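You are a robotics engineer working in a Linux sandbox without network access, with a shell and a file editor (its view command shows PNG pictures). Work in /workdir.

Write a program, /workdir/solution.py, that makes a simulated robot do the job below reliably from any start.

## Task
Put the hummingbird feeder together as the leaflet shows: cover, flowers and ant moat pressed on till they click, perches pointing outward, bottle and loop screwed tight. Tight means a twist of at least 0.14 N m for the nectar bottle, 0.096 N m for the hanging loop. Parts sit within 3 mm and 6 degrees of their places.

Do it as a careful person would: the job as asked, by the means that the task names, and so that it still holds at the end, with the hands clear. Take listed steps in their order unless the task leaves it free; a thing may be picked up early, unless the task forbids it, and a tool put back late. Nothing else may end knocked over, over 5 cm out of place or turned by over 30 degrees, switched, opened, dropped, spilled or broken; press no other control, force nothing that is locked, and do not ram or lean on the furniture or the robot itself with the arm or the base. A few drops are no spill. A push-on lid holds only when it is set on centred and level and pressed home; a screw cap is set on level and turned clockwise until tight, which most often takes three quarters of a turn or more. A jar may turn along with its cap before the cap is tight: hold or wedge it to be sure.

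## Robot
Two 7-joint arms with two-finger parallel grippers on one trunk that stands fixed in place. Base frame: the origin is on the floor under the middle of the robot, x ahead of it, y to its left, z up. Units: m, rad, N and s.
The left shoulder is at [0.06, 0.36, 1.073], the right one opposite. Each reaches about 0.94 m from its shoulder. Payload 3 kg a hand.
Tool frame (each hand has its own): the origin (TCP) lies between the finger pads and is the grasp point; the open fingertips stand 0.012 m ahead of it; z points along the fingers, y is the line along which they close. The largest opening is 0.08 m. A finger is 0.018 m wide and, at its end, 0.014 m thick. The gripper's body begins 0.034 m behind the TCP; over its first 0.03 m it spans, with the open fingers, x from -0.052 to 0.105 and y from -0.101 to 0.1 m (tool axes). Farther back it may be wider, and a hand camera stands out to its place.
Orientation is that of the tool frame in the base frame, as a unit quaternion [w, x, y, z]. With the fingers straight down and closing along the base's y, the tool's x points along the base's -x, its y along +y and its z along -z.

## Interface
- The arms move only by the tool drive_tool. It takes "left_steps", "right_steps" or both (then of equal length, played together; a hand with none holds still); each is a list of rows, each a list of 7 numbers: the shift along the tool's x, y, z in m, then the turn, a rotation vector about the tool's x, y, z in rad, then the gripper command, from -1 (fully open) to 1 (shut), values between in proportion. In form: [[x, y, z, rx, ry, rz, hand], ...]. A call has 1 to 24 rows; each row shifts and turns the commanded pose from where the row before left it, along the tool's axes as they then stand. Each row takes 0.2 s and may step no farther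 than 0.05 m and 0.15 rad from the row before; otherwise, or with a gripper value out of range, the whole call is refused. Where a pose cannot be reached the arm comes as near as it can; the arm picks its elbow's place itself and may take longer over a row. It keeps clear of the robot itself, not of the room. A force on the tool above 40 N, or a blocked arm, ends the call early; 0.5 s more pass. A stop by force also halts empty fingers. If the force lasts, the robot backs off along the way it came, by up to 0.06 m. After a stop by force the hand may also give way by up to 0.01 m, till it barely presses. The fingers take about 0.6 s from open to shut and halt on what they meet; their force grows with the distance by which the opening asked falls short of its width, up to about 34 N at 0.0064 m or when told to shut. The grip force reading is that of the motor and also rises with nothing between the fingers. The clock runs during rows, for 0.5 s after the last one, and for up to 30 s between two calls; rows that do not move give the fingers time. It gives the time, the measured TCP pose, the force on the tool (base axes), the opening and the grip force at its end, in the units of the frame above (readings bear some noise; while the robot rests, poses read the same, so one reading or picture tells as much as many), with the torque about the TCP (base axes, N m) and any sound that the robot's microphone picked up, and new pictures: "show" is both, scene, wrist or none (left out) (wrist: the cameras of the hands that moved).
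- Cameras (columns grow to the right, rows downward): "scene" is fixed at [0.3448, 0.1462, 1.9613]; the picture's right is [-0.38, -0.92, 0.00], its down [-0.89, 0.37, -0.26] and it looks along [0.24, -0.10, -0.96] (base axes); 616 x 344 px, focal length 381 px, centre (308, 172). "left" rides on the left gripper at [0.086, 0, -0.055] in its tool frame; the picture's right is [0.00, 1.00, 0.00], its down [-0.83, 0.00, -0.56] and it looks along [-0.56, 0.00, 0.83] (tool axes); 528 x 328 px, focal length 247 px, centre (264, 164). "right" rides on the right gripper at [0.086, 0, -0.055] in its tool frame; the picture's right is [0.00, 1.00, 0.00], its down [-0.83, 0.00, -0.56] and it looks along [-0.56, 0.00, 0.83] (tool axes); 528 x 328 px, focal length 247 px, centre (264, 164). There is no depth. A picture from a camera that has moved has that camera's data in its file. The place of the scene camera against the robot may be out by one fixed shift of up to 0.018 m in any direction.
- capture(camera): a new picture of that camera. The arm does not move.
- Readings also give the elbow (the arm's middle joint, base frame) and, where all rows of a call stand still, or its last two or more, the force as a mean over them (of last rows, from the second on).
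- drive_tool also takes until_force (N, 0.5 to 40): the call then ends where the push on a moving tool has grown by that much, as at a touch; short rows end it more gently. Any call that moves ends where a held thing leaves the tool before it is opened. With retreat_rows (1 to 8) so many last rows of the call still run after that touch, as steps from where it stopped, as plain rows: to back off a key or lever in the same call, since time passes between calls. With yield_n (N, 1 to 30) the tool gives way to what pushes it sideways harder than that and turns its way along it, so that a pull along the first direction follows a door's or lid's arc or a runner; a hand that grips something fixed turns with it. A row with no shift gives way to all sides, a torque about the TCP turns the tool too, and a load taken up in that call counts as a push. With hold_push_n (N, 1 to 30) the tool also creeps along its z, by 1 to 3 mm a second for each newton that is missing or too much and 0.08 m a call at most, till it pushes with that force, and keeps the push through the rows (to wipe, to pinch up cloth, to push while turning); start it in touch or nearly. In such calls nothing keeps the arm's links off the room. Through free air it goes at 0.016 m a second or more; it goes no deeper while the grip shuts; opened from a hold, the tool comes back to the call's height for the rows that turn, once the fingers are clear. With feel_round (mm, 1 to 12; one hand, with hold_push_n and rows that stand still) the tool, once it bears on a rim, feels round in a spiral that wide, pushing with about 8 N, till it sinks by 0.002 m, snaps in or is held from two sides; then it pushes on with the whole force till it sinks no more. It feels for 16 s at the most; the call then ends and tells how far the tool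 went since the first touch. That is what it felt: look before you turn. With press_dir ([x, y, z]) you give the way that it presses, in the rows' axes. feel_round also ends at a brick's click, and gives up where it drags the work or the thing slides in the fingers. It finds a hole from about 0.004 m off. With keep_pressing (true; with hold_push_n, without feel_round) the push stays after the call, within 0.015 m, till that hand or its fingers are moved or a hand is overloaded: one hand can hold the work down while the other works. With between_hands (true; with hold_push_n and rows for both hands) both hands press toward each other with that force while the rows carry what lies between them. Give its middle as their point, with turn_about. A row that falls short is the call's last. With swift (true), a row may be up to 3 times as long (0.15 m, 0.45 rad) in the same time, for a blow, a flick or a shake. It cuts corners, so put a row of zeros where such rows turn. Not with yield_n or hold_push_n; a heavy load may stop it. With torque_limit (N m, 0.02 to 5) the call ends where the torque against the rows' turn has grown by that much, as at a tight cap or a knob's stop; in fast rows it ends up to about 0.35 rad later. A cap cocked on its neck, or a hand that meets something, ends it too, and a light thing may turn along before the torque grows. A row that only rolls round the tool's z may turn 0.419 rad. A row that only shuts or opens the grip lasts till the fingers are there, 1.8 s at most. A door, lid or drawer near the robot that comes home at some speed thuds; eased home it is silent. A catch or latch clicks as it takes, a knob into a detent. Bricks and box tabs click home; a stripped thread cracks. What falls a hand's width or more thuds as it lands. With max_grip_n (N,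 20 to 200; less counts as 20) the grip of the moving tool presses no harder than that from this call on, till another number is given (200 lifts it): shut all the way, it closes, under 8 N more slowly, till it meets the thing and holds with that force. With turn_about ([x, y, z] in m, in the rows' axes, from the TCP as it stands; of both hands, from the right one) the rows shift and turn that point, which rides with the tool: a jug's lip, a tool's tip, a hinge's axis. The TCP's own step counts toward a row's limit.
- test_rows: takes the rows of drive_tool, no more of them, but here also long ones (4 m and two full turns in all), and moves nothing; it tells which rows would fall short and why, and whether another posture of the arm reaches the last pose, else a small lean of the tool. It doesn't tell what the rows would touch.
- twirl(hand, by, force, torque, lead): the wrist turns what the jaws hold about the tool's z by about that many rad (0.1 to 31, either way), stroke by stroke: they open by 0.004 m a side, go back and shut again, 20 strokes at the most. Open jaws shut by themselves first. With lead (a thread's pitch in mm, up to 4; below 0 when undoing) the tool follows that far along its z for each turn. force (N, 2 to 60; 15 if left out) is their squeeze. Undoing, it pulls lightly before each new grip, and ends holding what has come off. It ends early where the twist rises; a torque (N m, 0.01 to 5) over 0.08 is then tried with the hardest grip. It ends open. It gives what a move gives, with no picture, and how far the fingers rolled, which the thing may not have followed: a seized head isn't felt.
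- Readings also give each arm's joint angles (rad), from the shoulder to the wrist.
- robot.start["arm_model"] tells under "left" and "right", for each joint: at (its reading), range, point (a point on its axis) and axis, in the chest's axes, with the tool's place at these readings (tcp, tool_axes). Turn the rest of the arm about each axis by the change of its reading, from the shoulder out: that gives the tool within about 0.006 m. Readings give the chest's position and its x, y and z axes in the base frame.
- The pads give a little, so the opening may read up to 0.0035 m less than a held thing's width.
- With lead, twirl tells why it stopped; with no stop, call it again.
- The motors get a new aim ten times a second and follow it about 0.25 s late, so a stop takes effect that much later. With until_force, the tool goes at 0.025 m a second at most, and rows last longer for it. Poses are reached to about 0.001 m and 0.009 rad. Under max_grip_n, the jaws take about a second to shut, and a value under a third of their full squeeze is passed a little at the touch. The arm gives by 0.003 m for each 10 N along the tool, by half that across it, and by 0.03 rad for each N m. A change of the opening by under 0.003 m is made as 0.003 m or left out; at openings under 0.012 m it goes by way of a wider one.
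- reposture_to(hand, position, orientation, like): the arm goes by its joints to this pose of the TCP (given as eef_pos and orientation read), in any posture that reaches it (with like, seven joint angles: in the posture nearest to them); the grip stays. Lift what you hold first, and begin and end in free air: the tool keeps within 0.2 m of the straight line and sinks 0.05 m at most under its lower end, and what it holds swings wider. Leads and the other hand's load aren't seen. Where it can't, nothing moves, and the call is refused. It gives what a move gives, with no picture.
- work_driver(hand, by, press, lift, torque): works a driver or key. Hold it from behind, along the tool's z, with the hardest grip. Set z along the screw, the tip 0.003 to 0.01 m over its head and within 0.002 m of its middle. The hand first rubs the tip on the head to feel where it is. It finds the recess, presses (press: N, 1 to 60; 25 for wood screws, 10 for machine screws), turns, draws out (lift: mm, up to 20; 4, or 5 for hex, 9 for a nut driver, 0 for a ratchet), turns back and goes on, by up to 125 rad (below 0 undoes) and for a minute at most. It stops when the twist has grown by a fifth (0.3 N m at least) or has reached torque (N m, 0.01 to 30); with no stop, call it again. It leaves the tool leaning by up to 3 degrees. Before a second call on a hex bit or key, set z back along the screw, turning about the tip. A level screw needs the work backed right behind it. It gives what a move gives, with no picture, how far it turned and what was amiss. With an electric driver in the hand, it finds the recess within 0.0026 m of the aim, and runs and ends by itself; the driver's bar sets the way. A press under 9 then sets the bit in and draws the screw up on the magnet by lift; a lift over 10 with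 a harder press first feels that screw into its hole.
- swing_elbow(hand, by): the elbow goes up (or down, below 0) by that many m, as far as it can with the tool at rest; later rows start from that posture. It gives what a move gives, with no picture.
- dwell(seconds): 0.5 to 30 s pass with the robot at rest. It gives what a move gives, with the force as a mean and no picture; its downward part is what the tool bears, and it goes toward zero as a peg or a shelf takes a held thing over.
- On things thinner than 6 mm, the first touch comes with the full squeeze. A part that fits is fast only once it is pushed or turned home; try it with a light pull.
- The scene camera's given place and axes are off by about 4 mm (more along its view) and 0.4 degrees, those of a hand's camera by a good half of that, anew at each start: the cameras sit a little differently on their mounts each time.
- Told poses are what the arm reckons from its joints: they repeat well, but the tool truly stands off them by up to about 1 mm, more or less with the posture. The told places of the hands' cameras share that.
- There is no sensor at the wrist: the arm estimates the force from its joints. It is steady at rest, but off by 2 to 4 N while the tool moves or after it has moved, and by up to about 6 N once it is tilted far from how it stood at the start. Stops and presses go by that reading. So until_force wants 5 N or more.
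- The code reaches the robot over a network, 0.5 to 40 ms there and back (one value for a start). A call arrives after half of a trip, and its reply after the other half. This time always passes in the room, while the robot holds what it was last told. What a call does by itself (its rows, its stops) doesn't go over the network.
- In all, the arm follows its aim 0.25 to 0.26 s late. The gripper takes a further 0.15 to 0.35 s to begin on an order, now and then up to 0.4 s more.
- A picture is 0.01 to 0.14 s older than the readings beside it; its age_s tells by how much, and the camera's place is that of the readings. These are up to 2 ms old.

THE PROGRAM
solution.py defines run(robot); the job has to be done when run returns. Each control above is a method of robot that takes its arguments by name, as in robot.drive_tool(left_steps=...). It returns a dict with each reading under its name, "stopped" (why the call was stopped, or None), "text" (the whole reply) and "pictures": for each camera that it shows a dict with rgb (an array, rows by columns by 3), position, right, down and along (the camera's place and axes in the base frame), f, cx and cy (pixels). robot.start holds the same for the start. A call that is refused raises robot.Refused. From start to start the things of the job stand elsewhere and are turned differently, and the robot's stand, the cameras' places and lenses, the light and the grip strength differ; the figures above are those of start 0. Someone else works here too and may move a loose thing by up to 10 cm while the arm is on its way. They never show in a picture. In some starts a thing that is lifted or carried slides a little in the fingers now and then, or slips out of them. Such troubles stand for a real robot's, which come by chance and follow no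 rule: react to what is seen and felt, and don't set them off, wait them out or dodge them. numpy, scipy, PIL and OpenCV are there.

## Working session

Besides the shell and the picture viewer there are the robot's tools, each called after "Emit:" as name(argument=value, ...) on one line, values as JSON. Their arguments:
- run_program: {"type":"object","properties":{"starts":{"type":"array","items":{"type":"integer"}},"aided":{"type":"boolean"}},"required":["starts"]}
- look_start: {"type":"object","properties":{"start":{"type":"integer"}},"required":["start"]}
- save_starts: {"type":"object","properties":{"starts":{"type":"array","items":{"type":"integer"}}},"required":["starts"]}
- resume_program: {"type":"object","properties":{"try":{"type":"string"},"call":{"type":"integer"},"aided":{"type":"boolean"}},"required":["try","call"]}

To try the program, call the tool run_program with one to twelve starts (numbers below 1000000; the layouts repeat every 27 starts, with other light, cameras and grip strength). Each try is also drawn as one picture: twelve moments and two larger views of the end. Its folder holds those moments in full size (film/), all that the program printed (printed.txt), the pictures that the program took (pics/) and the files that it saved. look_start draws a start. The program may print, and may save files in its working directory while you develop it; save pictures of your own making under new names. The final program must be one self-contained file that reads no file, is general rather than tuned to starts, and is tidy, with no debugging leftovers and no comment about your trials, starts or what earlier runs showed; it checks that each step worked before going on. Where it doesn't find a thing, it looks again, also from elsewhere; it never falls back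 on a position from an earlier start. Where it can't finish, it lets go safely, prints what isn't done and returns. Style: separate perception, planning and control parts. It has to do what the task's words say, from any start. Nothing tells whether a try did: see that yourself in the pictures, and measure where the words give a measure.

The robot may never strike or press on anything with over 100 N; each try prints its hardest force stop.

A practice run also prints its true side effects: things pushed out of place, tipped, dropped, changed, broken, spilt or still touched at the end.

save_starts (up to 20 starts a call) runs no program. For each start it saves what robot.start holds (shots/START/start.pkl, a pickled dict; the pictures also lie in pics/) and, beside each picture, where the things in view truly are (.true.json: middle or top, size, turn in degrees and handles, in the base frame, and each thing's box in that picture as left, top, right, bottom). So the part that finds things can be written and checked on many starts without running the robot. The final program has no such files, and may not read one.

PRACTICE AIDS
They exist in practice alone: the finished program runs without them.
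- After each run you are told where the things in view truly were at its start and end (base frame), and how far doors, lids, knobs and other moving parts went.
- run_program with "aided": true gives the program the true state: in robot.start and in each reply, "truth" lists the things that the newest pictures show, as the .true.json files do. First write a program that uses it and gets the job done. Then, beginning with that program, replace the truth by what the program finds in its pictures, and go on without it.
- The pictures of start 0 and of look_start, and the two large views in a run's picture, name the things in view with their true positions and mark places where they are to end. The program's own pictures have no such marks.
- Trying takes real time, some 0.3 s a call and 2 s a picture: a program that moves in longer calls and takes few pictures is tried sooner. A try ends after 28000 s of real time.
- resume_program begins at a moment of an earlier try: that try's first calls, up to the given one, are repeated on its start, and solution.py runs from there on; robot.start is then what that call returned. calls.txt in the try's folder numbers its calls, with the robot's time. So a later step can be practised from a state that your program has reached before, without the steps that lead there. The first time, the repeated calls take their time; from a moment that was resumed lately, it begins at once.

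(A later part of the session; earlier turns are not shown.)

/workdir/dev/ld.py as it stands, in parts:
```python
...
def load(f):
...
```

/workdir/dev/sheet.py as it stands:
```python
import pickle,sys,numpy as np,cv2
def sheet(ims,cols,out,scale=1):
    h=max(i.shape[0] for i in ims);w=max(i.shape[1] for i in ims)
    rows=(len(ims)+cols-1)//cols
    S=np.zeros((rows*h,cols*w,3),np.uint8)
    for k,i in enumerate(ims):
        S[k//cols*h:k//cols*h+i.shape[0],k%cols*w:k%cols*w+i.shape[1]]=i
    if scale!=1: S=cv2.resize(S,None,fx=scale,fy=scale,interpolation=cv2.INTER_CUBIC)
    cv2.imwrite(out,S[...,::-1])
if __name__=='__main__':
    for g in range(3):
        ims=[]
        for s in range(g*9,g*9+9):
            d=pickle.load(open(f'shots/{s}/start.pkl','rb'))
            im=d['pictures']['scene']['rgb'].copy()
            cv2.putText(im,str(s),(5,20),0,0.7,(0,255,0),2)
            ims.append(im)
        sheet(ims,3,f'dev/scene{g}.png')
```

View /workdir/dev/b.png

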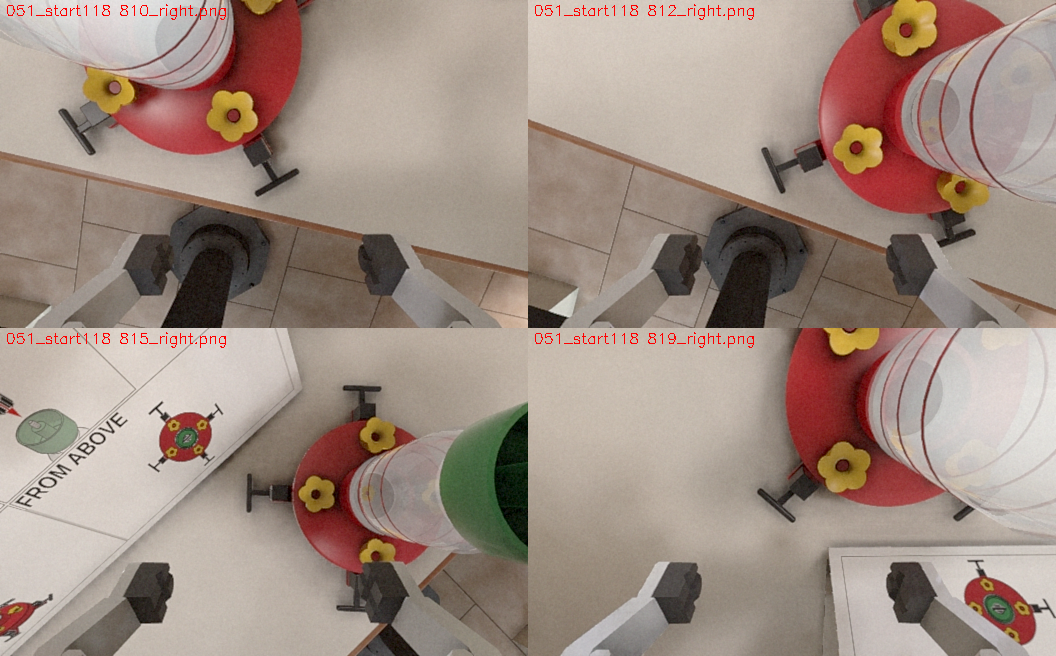

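View /workdir/dev/a.png

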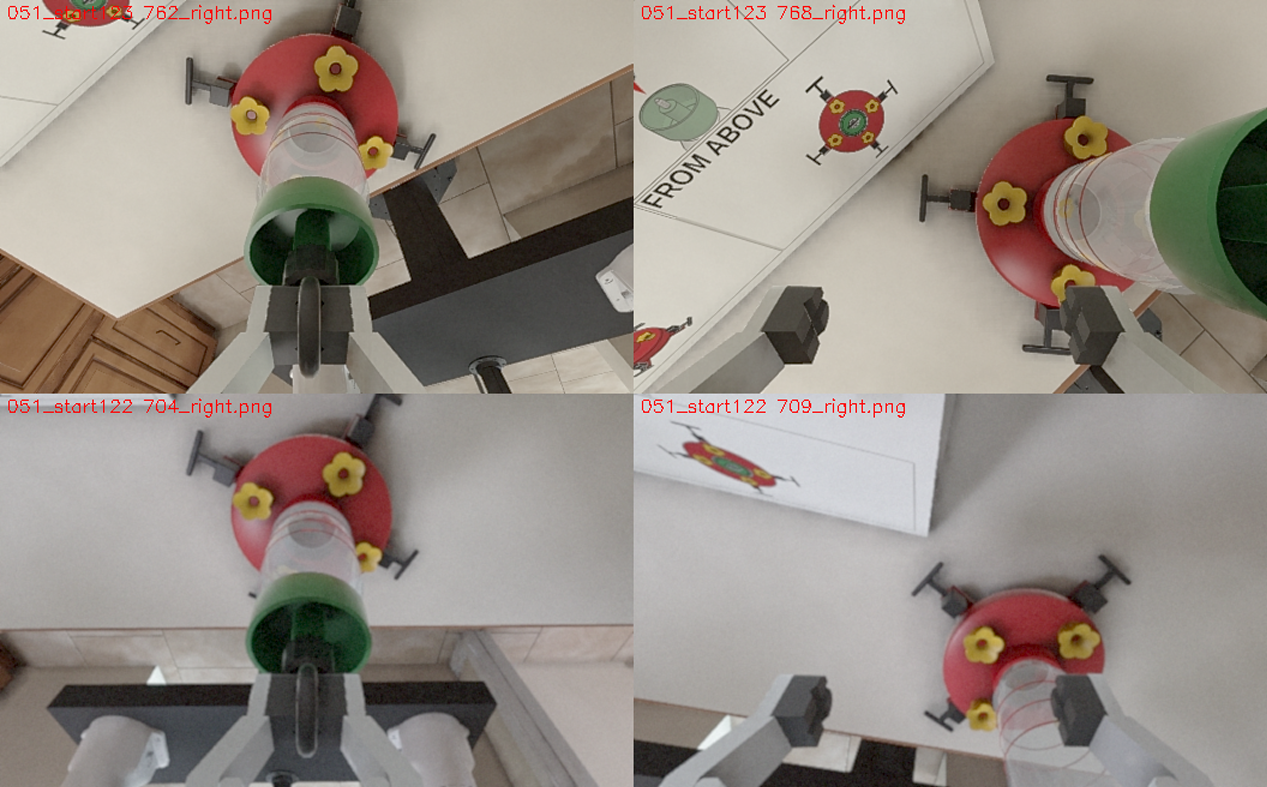

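```bash
cd /workdir/dev; cat lg.py; cat pics.py; grep -n -i -E "stop|force" ../runs/051_start112/calls.txt | grep -v -i "until_force" | head -20; head -c 1500 ../runs/051_start112/calls.txt; echo; cat ../runs/051_start112/printed.txt | head -20
```

```text
import sys,re
run,a,b=sys.argv[1],int(sys.argv[2]),int(sys.argv[3])
for l in open(f'/workdir/runs/{run}/log.txt'):
    n=int(l[1:l.index(']')])
    if a<=n<=b and 'advance' not in l: print(re.sub(r' +',' ',l.rstrip())[:170])
import sys,glob,cv2,numpy as np
from sheet import sheet
ims=[]; cols=int(sys.argv[1]); scale=float(sys.argv[2])
for a in sys.argv[3:]:
    r,sel=a.split(':')
    fs=sorted(glob.glob(f'/workdir/runs/{r}/pics/*.png'),key=lambda f:int(f.split('/')[-1].split('_')[0]))
    for x in sel.split(','):
        f=fs[int(x)] if x[0]=='-' else next(f for f in fs if int(f.split('/')[-1].split('_')[0])==int(x))
        im=cv2.imread(f)[...,::-1].copy(); im=(255*(im/255.)**0.7).astype(np.uint8); cv2.putText(im,r+' '+f.split('/')[-1],(5,15),0,0.5,(255,0,0)); ims.append(im)
sheet(ims,cols,'/workdir/dev/a.png',scale)
1 1.5 s drive_tool
2 1.6 s capture
3 3.9 s drive_tool
4 3.9 s capture
5 6.4 s drive_tool
6 6.4 s capture
7 8.1 s drive_tool
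8 8.1 s capture
9 10.8 s drive_tool
10 13.1 s drive_tool
11 13.1 s capture
12 15.4 s drive_tool
13 15.4 s capture
14 17.9 s drive_tool
15 17.9 s capture
16 19.4 s drive_tool
17 19.5 s capture
18 39.7 s drive_tool
19 39.7 s capture
20 42.0 s drive_tool
21 42.1 s capture
22 45.5 s drive_tool
23 45.5 s capture
24 48.7 s drive_tool
25 48.7 s capture
26 51.6 s drive_tool
27 51.7 s capture
28 56.3 s drive_tool
29 56.3 s capture
30 60.8 s drive_tool
31 60.8 s capture
32 62.7 s drive_tool
33 63.4 s drive_tool
34 64.1 s drive_tool
35 64.8 s drive_tool
36 67.2 s drive_tool
37 69.6 s drive_tool
38 70.3 s drive_tool
39 73.5 s drive_tool
40 74.4 s drive_tool
41 75.1 s drive_tool
42 75.9 s drive_tool
43 76.6 s drive_tool
44 79.3 s drive_tool
45 80.2 s drive_tool
46 81.4 s drive_tool
47 81.4 s capture
48 86.8 s drive_tool
49 86.8 s capture
50 88.1 s drive_tool
51 88.8 s drive_tool
52 89.5 s drive_tool
53 90.3 s drive_tool
54 92.6 s drive_tool
55 93.7 s drive_tool
56 94.6 s drive_tool
57 97.2 s drive_tool
58 98.7 s drive_tool
59 99.7 s drive_tool
60 100.6 s drive_tool
61 106.0 s drive_tool
62 108.5 s drive_tool
63 109.5 s drive_tool
64 109.5 s capture
65 111.1 s drive_tool
66 111.1 s capture
67 113.6 s drive_tool
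68 113.7 s capture
69 116.0 s drive_tool
70 116.0 s capture
71 118.2 s drive_tool
72 119.1 s drive_tool
73 119.1 s capture
74 120.7 s drive_tool
75 120.7 s cap
Setback: a part has slipped out of the right hand. Looking again.
Setback: a part has slipped out of the right hand. Looking again.
Setback: something is in the way of the loop. Looking again.
Setback: a part has slipped out of the left hand. Looking again.
Setback: the flower has shifted between the fingers. Looking again.
Setback: the feeder is not where it was. Looking again.
Setback: the perch is not seen in its place. Looking again.
Setback: no arm can get the perch to its place. Looking again.
Setback: no arm can get the perch to its place. Looking again.
Setback: no arm can get the perch to its place. Looking again.
Setback: no arm can get the perch to its place. Looking again.
Setback: no arm can get the perch to its place. Looking again.
Setback: no arm can get the perch to its place. Looking again.
Setback: no arm can get the perch to its place. Looking again.
Setback: no arm can get the perch to its place. Looking again.
Setback: no arm can get the perch to its place. Looking again.
Setback: no arm can get the perch to its place. Looking again.
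Setback: no arm can get the perch to its place. Looking again.
Giving up: no arm can get the perch to its place. Not done: perch.
```

View /workdir/runs/051_start112/film.png

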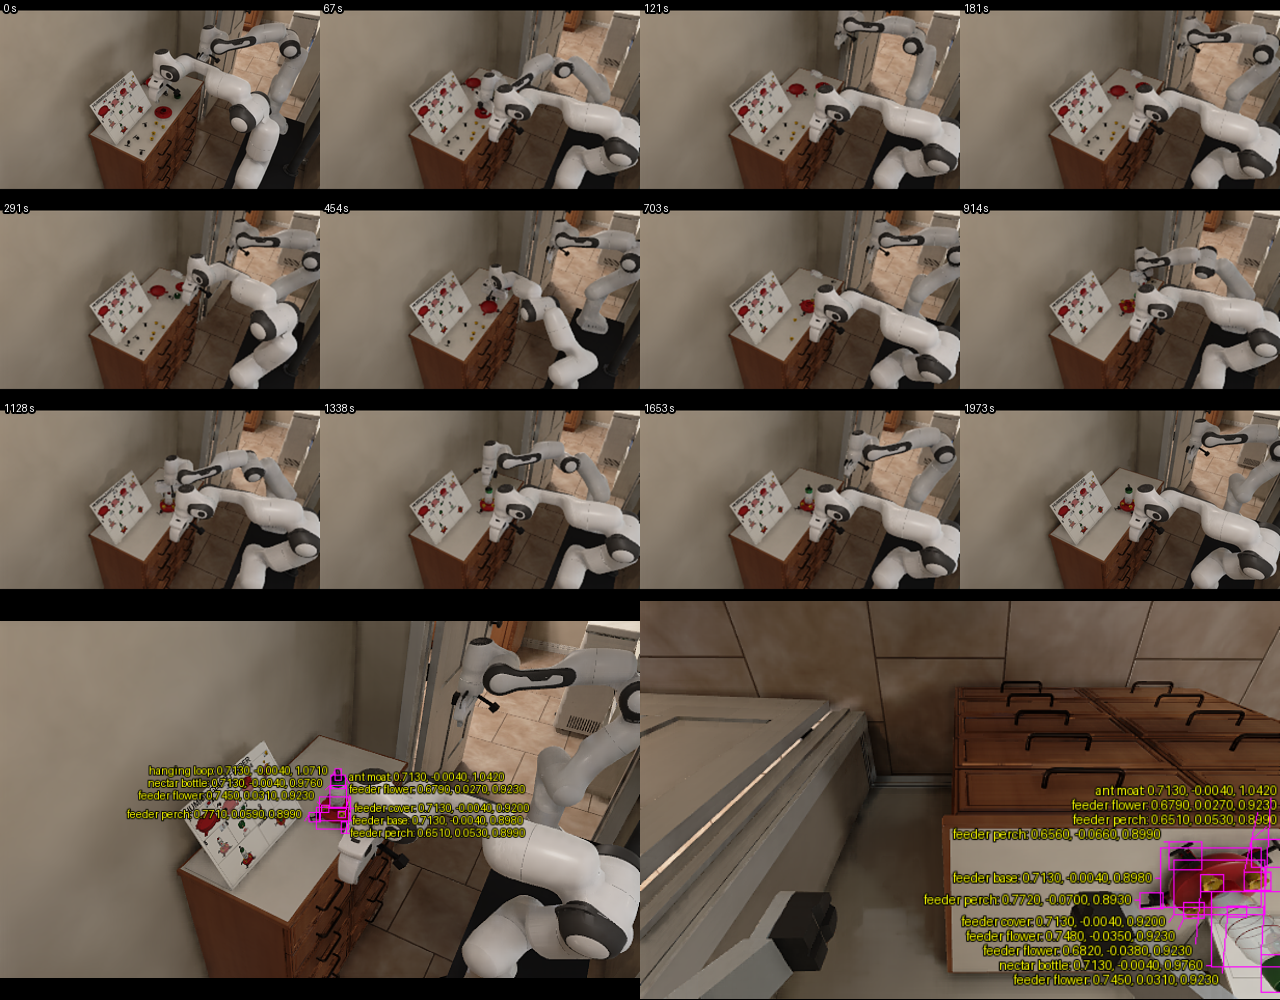

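```bash
cd /workdir/dev; python - <<'E'
import glob,json,numpy as np
fs=sorted(glob.glob('/workdir/runs/051_start112/pics/*.json'),key=lambda f:int(f.split('/')[-1].split('_')[0]))
for f in fs:
    n=int(f.split('/')[-1].split('_')[0])
    if n<640: continue
    j=json.load(open(f))
    print(f.split('/')[-1][:-5],np.round(j['position'],2),round(j['along'][2],2),end=' | ')
    if n>1080: break
E
```

```text
647_right [ 0.71 -0.06  1.13] -0.8 | 652_right [ 0.76 -0.06  1.1 ] -0.83 | 660_right [0.65 0.07 1.07] -0.82 | 668_right [ 0.76 -0.06  1.1 ] -0.83 | 676_right [0.65 0.07 1.06] -0.82 | 684_right [ 0.76 -0.06  1.1 ] -0.83 | 689_right [0.65 0.07 1.06] -0.82 | 696_right [ 0.76 -0.06  1.1 ] -0.82 | 705_right [0.62 0.01 1.06] -0.82 | 707_right [0.63 0.03 1.06] -0.82 | 709_right [0.64 0.05 1.06] -0.82 | 711_right [0.65 0.07 1.06] -0.82 | 719_right [ 0.76 -0.06  1.1 ] -0.83 | 727_right [ 0.74 -0.07  1.06] -0.83 | 734_right [0.63 0.1  1.1 ] -0.83 | 736_right [ 0.66 -0.06  1.03] -0.83 | 745_right [ 0.62 -0.02  1.15] -0.83 | 758_right [ 0.62 -0.02  1.15] -0.82 | 760_right [0.63 0.1  1.1 ] -0.83 | 763_right [ 0.63 -0.48  1.  ] -0.59 | 774_right [ 0.72 -0.05  1.23] -0.62 | 790_right [ 0.71 -0.09  1.16] -0.61 | 796_left [0.39 0.4  1.23] -0.83 | 798_left [0.57 0.4  1.27] -0.83 | 800_left [0.57 0.15 1.27] -0.83 | 802_left [0.39 0.15 1.23] -0.83 | 805_right [ 0.39 -0.4   1.23] -0.83 | 807_right [ 0.57 -0.4   1.27] -0.83 | 809_right [ 0.57 -0.15  1.27] -0.82 | 811_right [ 0.39 -0.15  1.23] -0.83 | 815_right [0.8  0.02 1.17] -0.83 | 823_right [ 0.63 -0.03  1.13] -0.83 | 830_right [0.8  0.02 1.17] -0.83 | 838_right [ 0.63 -0.03  1.13] -0.82 | 846_right [0.8  0.01 1.17] -0.83 | 853_right [ 0.63 -0.02  1.13] -0.82 | 860_right [0.8  0.01 1.17] -0.82 | 868_right [ 0.63 -0.03  1.13] -0.83 | 875_right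 [0.8  0.01 1.17] -0.83 | 884_right [ 0.63 -0.02  1.13] -0.82 | 891_right [0.8  0.01 1.17] -0.82 | 899_right [ 0.69 -0.09  1.13] -0.83 | 901_right [ 0.67 -0.08  1.13] -0.83 | 903_right [ 0.65 -0.06  1.13] -0.83 | 905_right [ 0.64 -0.05  1.13] -0.83 | 907_right [ 0.63 -0.02  1.13] -0.83 | 914_right [0.8  0.01 1.17] -0.83 | 923_right [ 0.8  -0.01  1.13] -0.83 | 925_right [ 0.79 -0.03  1.13] -0.83 | 927_right [ 0.78 -0.05  1.13] -0.83 | 932_right [0.68 0.06 1.06] -0.98 | 936_right [ 0.64 -0.04  1.06] -0.98 | 939_right [ 0.62 -0.17  1.03] -0.83 | 949_right [ 0.64 -0.04  1.06] -0.98 | 952_right [0.58 0.12 1.04] -0.83 | 954_right [0.76 0.   1.05] -0.93 | 961_left [0.39 0.4  1.23] -0.83 | 963_left [0.57 0.4  1.27] -0.83 | 965_left [0.57 0.15 1.27] -0.83 | 967_left [0.39 0.15 1.23] -0.83 | 970_right [ 0.39 -0.4   1.23] -0.83 | 972_right [ 0.57 -0.4   1.27] -0.83 | 974_right [ 0.57 -0.15  1.27] -0.82 | 976_right [ 0.4  -0.15  1.23] -0.83 | 978_right [0.71 0.01 1.14] -0.92 | 980_right [0.64 0.13 1.08] -0.62 | 982_right [ 0.6  -0.14  1.07] -0.7 | 984_right [ 0.79 -0.16  1.14] -0.93 | 986_right [ 0.8  -0.22  0.96] -0.43 | 988_right [ 0.87 -0.06  1.14] -0.93 | 994_left [0.39 0.4  1.23] -0.83 | 996_left [0.57 0.4  1.27] -0.83 | 998_left [0.58 0.15 1.27] -0.83 | 1000_left [0.39 0.15 1.23] -0.83 | 1003_right [ 0.39 -0.4   1.23] -0.83 | 1005_right [ 0.57 -0.4   1.27] -0.83 | 1007_right [ 0.57 -0.15  1.27] -0.83 | 1009_right [ 0.39 -0.15  1.23] -0.82 | 1016_left [0.39 0.4  1.23] -0.83 | 1018_left [0.57 0.4  1.27] -0.83 | 1020_left [0.57 0.15 1.27] -0.83 | 1022_left [0.39 0.15 1.23] -0.83 | 1025_right [ 0.39 -0.4   1.23] -0.83 | 1027_right [ 0.57 -0.4   1.27] -0.83 | 1029_right [ 0.57 -0.15  1.27] -0.83 | 1031_right [ 0.39 -0.15  1.23] -0.83 | 1036_left [0.39 0.4  1.23] -0.83 | 1038_left [0.57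 0.4  1.27] -0.83 | 1040_left [0.57 0.15 1.27] -0.82 | 1042_left [0.39 0.15 1.23] -0.83 | 1045_right [ 0.39 -0.4   1.23] -0.83 | 1047_right [ 0.57 -0.4   1.27] -0.83 | 1049_right [ 0.57 -0.15  1.27] -0.83 | 1051_right [ 0.39 -0.15  1.23] -0.83 | 1057_left [0.39 0.4  1.23] -0.83 | 1059_left [0.57 0.4  1.27] -0.82 | 1061_left [0.57 0.15 1.27] -0.83 | 1063_left [0.39 0.15 1.23] -0.83 | 1066_right [ 0.39 -0.4   1.23] -0.83 | 1068_right [ 0.57 -0.4   1.27] -0.83 | 1070_right [ 0.57 -0.15  1.27] -0.83 | 1072_right [ 0.39 -0.15  1.23] -0.83 | 1079_left [0.39 0.4  1.23] -0.83 | 1081_left [0.57 0.4  1.27] -0.83 | 
```

```bash
cd /workdir/dev; python pics.py 3 0.85 051_start112:760,774,790,809,815,914,927,932,936,949,952,954
```

```text
(no output)
```

View /workdir/dev/a.png

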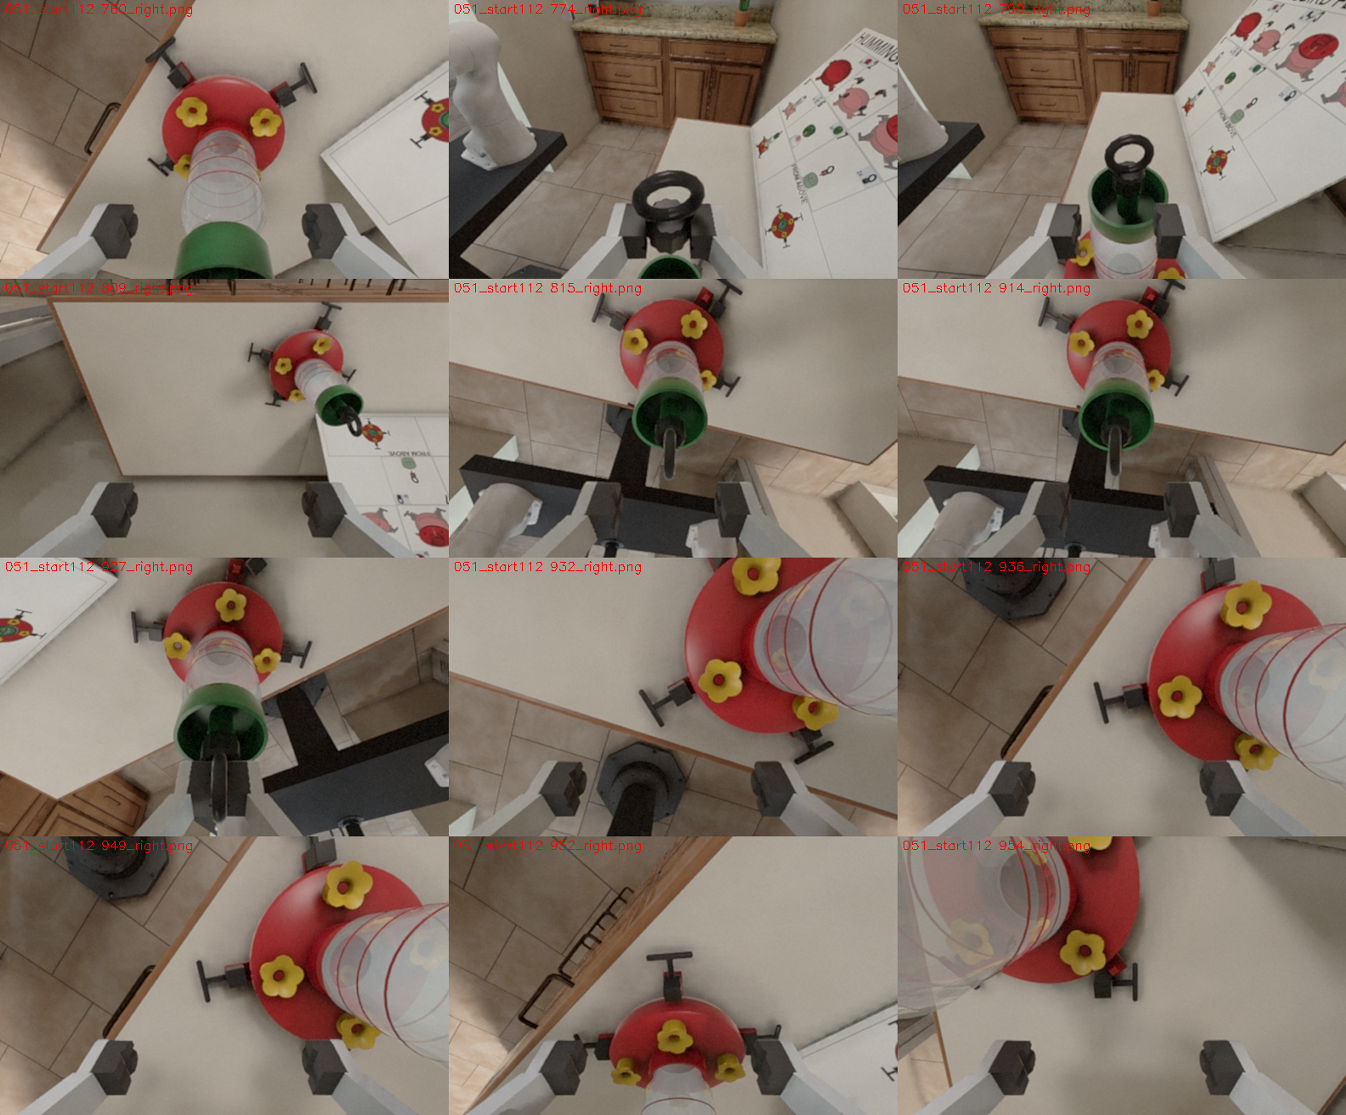

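```bash
cd /workdir/dev; sed -n 700,740p ../runs/051_start112/calls.txt | tr '\n' ';'; echo; python pics.py 3 0.85 051_start112:647,652,696,711,719,727,734,736,760,802,809,811
```

```text
700 1161.5 s drive_tool;701 1162.6 s drive_tool;702 1163.3 s drive_tool;703 1163.4 s capture;704 1167.4 s drive_tool;705 1167.4 s capture;706 1173.5 s drive_tool;707 1176.1 s drive_tool;708 1176.1 s capture;709 1177.4 s drive_tool;710 1178.1 s drive_tool;711 1178.9 s drive_tool;712 1179.6 s drive_tool;713 1181.9 s drive_tool;714 1184.6 s drive_tool;715 1185.3 s drive_tool;716 1190.5 s drive_tool;717 1191.2 s drive_tool;718 1191.3 s capture;719 1192.9 s drive_tool;720 1193.7 s drive_tool;721 1194.4 s drive_tool;722 1195.1 s drive_tool;723 1198.3 s drive_tool;724 1199.2 s drive_tool;725 1200.0 s drive_tool;726 1200.7 s drive_tool;727 1201.4 s drive_tool;728 1204.6 s drive_tool;729 1205.9 s drive_tool;730 1207.2 s drive_tool;731 1208.8 s drive_tool;732 1210.0 s drive_tool;733 1210.8 s drive_tool;734 1210.8 s capture;735 1212.4 s drive_tool;736 1213.1 s drive_tool;737 1214.0 s drive_tool;738 1219.2 s drive_tool;739 1220.5 s drive_tool;740 1220.5 s capture;
```

View /workdir/dev/a.png

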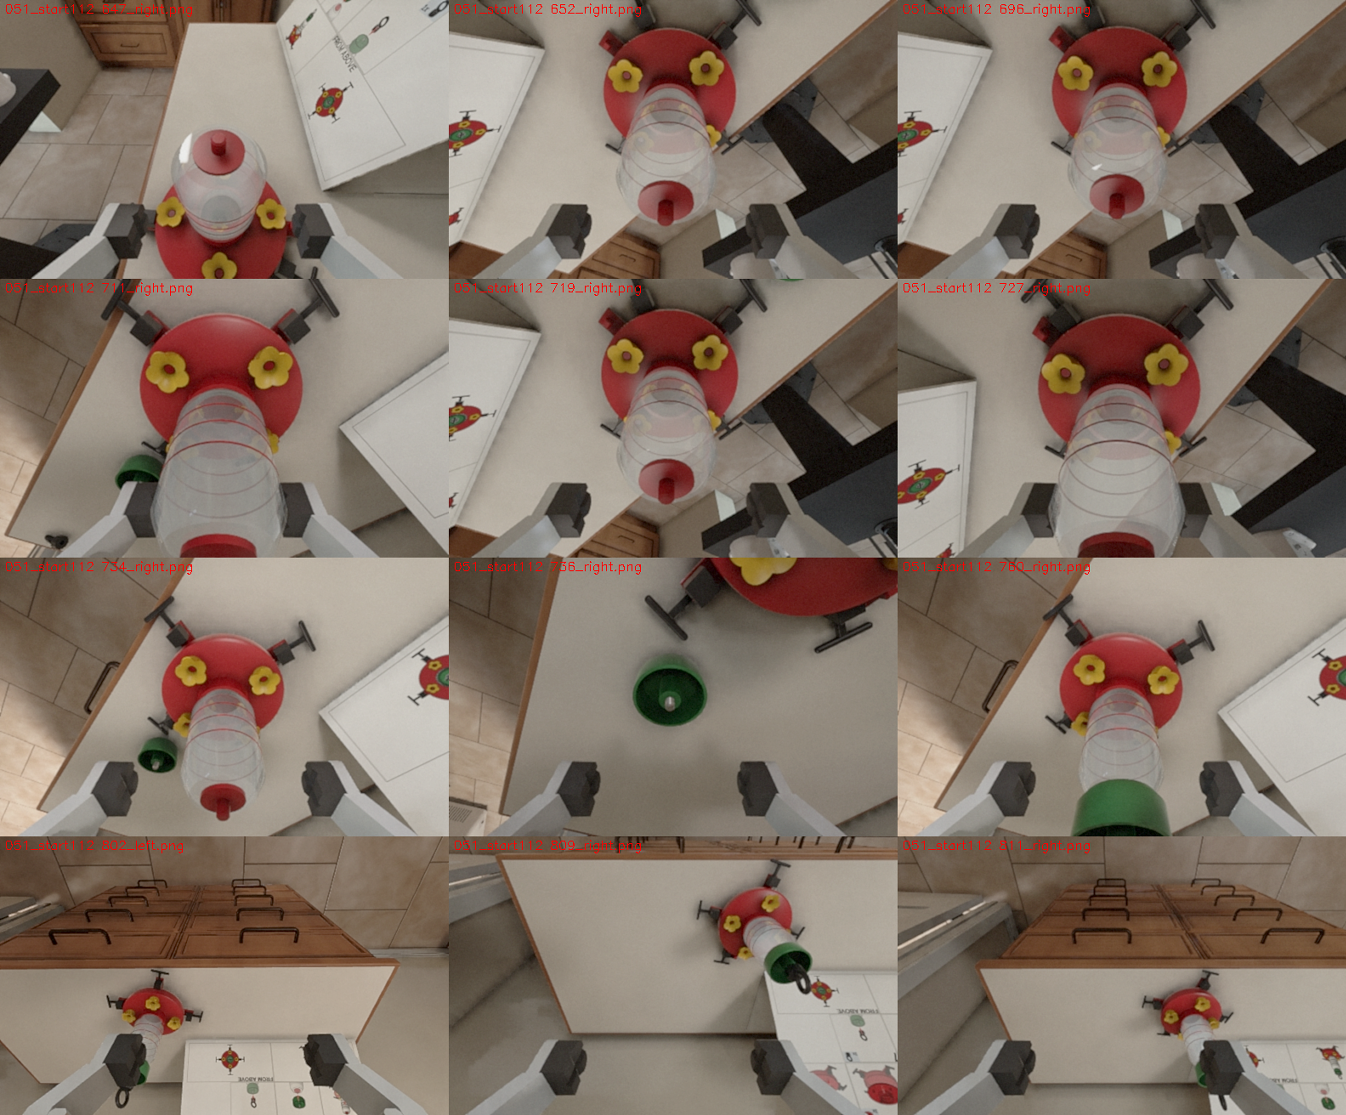

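```bash
cd /workdir/dev; python - <<'E'
import glob,json,numpy as np
fs=sorted(glob.glob('/workdir/runs/051_start112/pics/*.json'),key=lambda f:int(f.split('/')[-1].split('_')[0]))
for f in fs:
    n=int(f.split('/')[-1].split('_')[0])
    if n<270: continue
    j=json.load(open(f))
    print(f.split('/')[-1][:-5],' '.join('%.2f'%v for v in j['position']),end=' | ')
    if n>650: break
E
```

```text
271_left 0.63 0.05 1.10 | 273_left 0.71 0.04 1.11 | 275_left 0.75 0.15 0.97 | 278_left 0.79 -0.01 1.03 | 280_left 0.82 -0.02 1.07 | 283_left 0.62 0.53 1.03 | 292_left 0.71 0.01 1.02 | 303_left 0.71 0.01 1.01 | 305_left 0.65 0.37 1.03 | 315_left 0.70 0.02 1.02 | 326_left 0.70 0.02 1.01 | 328_left 0.67 0.32 1.01 | 338_left 0.68 0.01 1.00 | 347_left 0.68 0.02 0.99 | 349_left 0.68 0.40 1.03 | 366_left 0.69 0.48 1.01 | 368_left 0.81 0.45 1.03 | 377_left 0.77 0.15 1.02 | 388_left 0.70 0.17 1.02 | 391_right 0.66 -0.21 1.04 | 401_right 0.64 -0.05 1.04 | 412_right 0.64 -0.06 1.04 | 417_left 0.69 0.27 1.03 | 426_left 0.57 0.00 1.04 | 436_left 0.57 0.00 1.04 | 439_left 0.65 0.38 1.01 | 448_left 0.67 0.05 1.03 | 456_left 0.66 0.05 1.02 | 459_left 0.78 0.22 1.03 | 474_left 0.39 0.40 1.23 | 476_left 0.57 0.40 1.27 | 478_left 0.57 0.15 1.27 | 480_left 0.39 0.15 1.23 | 483_right 0.39 -0.40 1.23 | 485_right 0.57 -0.40 1.27 | 487_right 0.58 -0.15 1.27 | 489_right 0.39 -0.15 1.23 | 494_left 0.68 0.08 1.03 | 496_left 0.58 0.21 1.11 | 498_left 0.73 0.20 1.11 | 500_left 0.82 0.17 1.03 | 502_left 0.66 0.43 1.02 | 511_left 0.65 0.00 1.03 | 525_left 0.65 0.00 1.03 | 535_left 0.39 0.40 1.23 | 537_left 0.57 0.40 1.27 | 539_left 0.57 0.15 1.27 | 541_left 0.39 0.15 1.23 | 544_right 0.39 -0.40 1.23 | 546_right 0.58 -0.40 1.27 | 548_right 0.57 -0.15 1.27 | 550_right 0.39 -0.15 1.23 | 553_left 0.63 0.22 1.03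 | 555_left 0.51 0.32 1.11 | 557_left 0.65 0.34 1.11 | 560_left 0.75 0.33 1.03 | 562_left 0.80 0.25 1.02 | 573_left 0.66 0.01 1.03 | 581_left 0.65 0.01 1.02 | 583_left 0.65 0.37 1.04 | 593_left 0.68 0.13 1.06 | 602_left 0.68 0.12 1.05 | 605_right 0.92 -0.39 1.05 | 623_right 0.67 -0.22 1.03 | 626_right 0.64 0.08 1.06 | 628_right 0.62 -0.19 1.00 | 637_right 0.70 -0.01 1.16 | 647_right 0.71 -0.06 1.13 | 652_right 0.76 -0.06 1.10 | 
```

```bash
cd /workdir/dev; python pics.py 3 0.85 051_start112:303,326,347,377,388,401,412,436,456,487,602,626
```

```text
(no output)
```

View /workdir/dev/a.png

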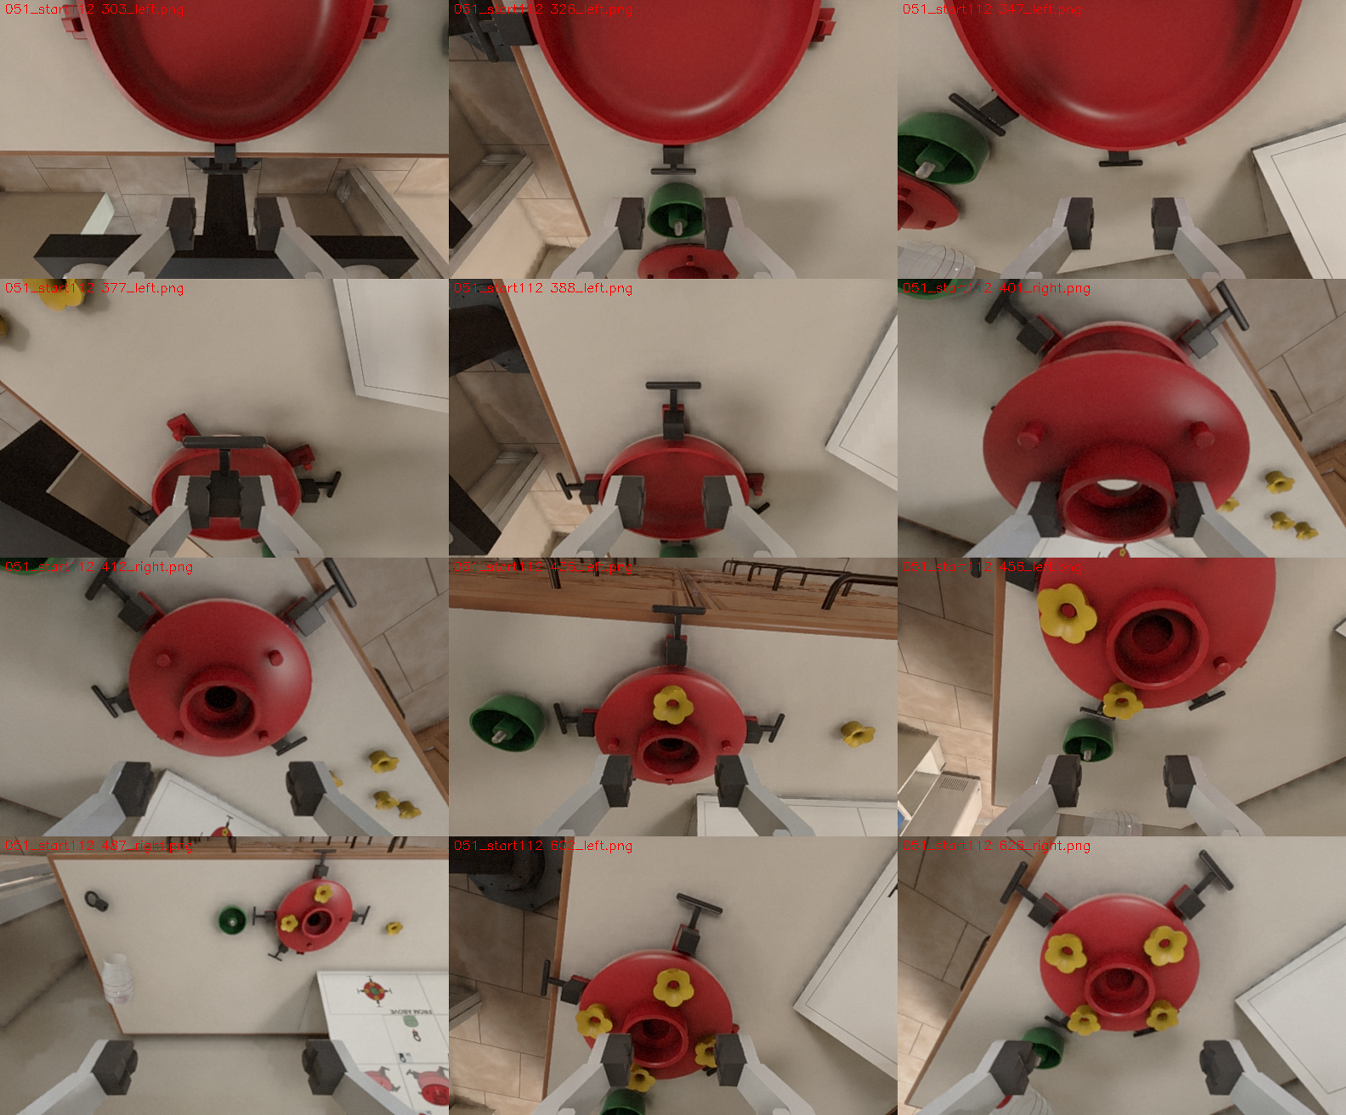

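```bash
cd /workdir/dev; python pics.py 2 1.25 051_start112:315,326,338,347,377,487; python - <<'E'
import json,numpy as np
for n in (292,303,315,326,338,347,377,388):
    j=json.load(open(f'/workdir/runs/051_start112/pics/{n}_left.json'))
    print(n,np.round(j['position'],3),'right az',round(np.degrees(np.arctan2(j['right'][1],j['right'][0]))),np.round(j['along'],2))
E
grep -n "def measure_feeder" -A42 ../solution.py; grep -n "def confirm" -A32 ../solution.py
```

```text
292 [0.712 0.012 1.017] right az -89 [-0.56 -0.01 -0.83]
303 [0.713 0.01  1.014] right az -89 [-0.56 -0.01 -0.83]
315 [0.7   0.02  1.016] right az 0 [ 0.   -0.56 -0.83]
326 [0.701 0.022 1.014] right az 0 [ 0.   -0.56 -0.83]
338 [0.681 0.009 1.002] right az 90 [ 0.69  0.   -0.72]
347 [0.675 0.024 0.994] right az 60 [ 0.61 -0.35 -0.71]
377 [0.775 0.152 1.017] right az -28 [-0.26 -0.49 -0.83]
388 [0.702 0.167 1.015] right az 0 [-0.01 -0.56 -0.83]
1152:    def measure_feeder(self, view, guide, held=()):
1153-        """Measures where the feeder stands, going by one of its parts; tells by how much it has turned."""
1154-        base, before = self.feeder[0], self.feeder[0].pose
1155-        if guide.kind in (BASE, COVER):
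1156-            hiding = [solid.points for part in [*held, *self.fitted(BOTTLE, MOAT, LOOP)] for solid in part.solids()]
1157-            sighting = Plan(view, self.top, hiding).identify(self.fitted(BASE, PERCH, COVER, FLOWER), base.position, 0.012, 90)
1158-            motion = sighting.pose @ inverse(before)
1159-            if sighting.quality > 0.3 and not within(before, sighting.pose, 0.003, 4):
1160-                self.move_feeder(motion)
1161-            parts, spread = self.fitted(BASE, COVER, FLOWER), (0.003, 0.003, 0, 0, 0, 0.05)
1162-        else:
1163-            parts, spread = [guide], (0.003, 0.003, 0.0003, 0, 0, 0)
1164-        fit = fit_outlines([view], parts, self.others(*parts), guide.pose, spread)
1165-        if fit.points > 30:
1166-            if fit.support < 0.3:
1167-                self.move_feeder(before @ inverse(base.pose))
1168-                raise Trouble("the feeder is not where it was")
1169-            self.move_feeder(fit.motion)
1170-        return azimuth((base.pose @ inverse(before))[:3, 0])
1171-
1172-    def measure_tabs(self, view):
1173-        """Measures the turn of the base by itself, as the cover slips on it while the feeder is turned from above."""
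1174-        base = self.feeder[0]
1175-        fit = fit_outlines([view], [base], self.others(base), base.pose, (0.001, 0.001, 0, 0, 0, 0.05), (5, 3, 2, 2))
1176-        if fit.points >= 10 and fit.support > 0.5:
1177-            motion = turned(base.pose, azimuth(fit.motion[:3, 0])) @ inverse(base.pose)
1178-            for part in self.fitted(BASE, PERCH):
1179-                part.pose = motion @ part.pose
1180-
1181-    def confirm(self, view, part):
1182-        """Checks that a part stands in the feeder as it should, and measures how it is turned there."""
1183-        self.measure_feeder(view, self.fitted(JOINTS[part.kind].onto)[0] if part.kind in JOINTS else part)
1184-        others, spins = self.others(part), (0,)
1185-        if part.kind is PERCH and self.fitted(COVER):       # it may have swung on its peg since it was put on
1186-            self.measure_tabs(view)
1187-            spins = (0, 8, -8)
1188-        fits = {spin: fit_outlines([view], [Part(part.kind, turned(part.pose, spin))], others, part.pose,
1189-                                   (0.001, 0.001, 0.0005, 0, 0, 0.1), (5, 3, 2, 2)) for spin in spins}
1190-        spin, fit = max(fits.items(), key=lambda item: item[1].support)
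1191-        clicked = part.kind in JOINTS and JOINTS[part.kind].clicks
1192-        if fit.points > 30 and fit.support < (0.35 if part.kind is LOOP else 0.3) and not clicked:
1193-            if part.kind in (PERCH, LOOP):
1194-                self.count_out(part)
1181:    def confirm(self, view, part):
1182-        """Checks that a part stands in the feeder as it should, and measures how it is turned there."""
1183-        self.measure_feeder(view, self.fitted(JOINTS[part.kind].onto)[0] if part.kind in JOINTS else part)
1184-        others, spins = self.others(part), (0,)
1185-        if part.kind is PERCH and self.fitted(COVER):       # it may have swung on its peg since it was put on
1186-            self.measure_tabs(view)
1187-            spins = (0, 8, -8)
1188-        fits = {spin: fit_outlines([view], [Part(part.kind, turned(part.pose, spin))], others, part.pose,
1189-                                   (0.001, 0.001, 0.0005, 0, 0, 0.1), (5, 3, 2, 2)) for spin in spins}
1190-        spin, fit = max(fits.items(), key=lambda item: item[1].support)
1191-        clicked = part.kind in JOINTS and JOINTS[part.kind].clicks
1192-        if fit.points > 30 and fit.support < (0.35 if part.kind is LOOP else 0.3) and not clicked:
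1193-            if part.kind in (PERCH, LOOP):
1194-                self.count_out(part)
1195-            raise Trouble(f"the {part.kind.name} is not seen in its place")
1196-        if part.kind is COVER:
1197-            part.pose = turned(part.pose, find_peg_turn([view], part, others, np.arange(-12, 12, 0.5))[0])
1198-        elif part.kind in (PERCH, FLOWER, LOOP) and fit.support > 0.35:
1199-            play = (moved(fit.motion, part.position) - part.position) * (X + Y) * (part.kind is PERCH)
1200-            part.pose = shifted(turned(part.pose, spin + azimuth(fit.motion[:3, 0])), play)
1201-
1202-
1203-# ======================================================================================
1204-# Planning
1205-# ======================================================================================
1206-
1207-def tool_pose(point, facing, pitch=0, roll=0):
1208-    """The tool pointing down with its camera toward an azimuth; a pitch raises the camera's side."""
1209-    return frame(point) @ turn(Z, facing) @ turn(X, roll) @ turn(Y, -pitch) @ turn(X, 180)
1210-
1211-
1212-def backed(pose, distance):
1213-    return pose @ frame(-distance * Z)
```

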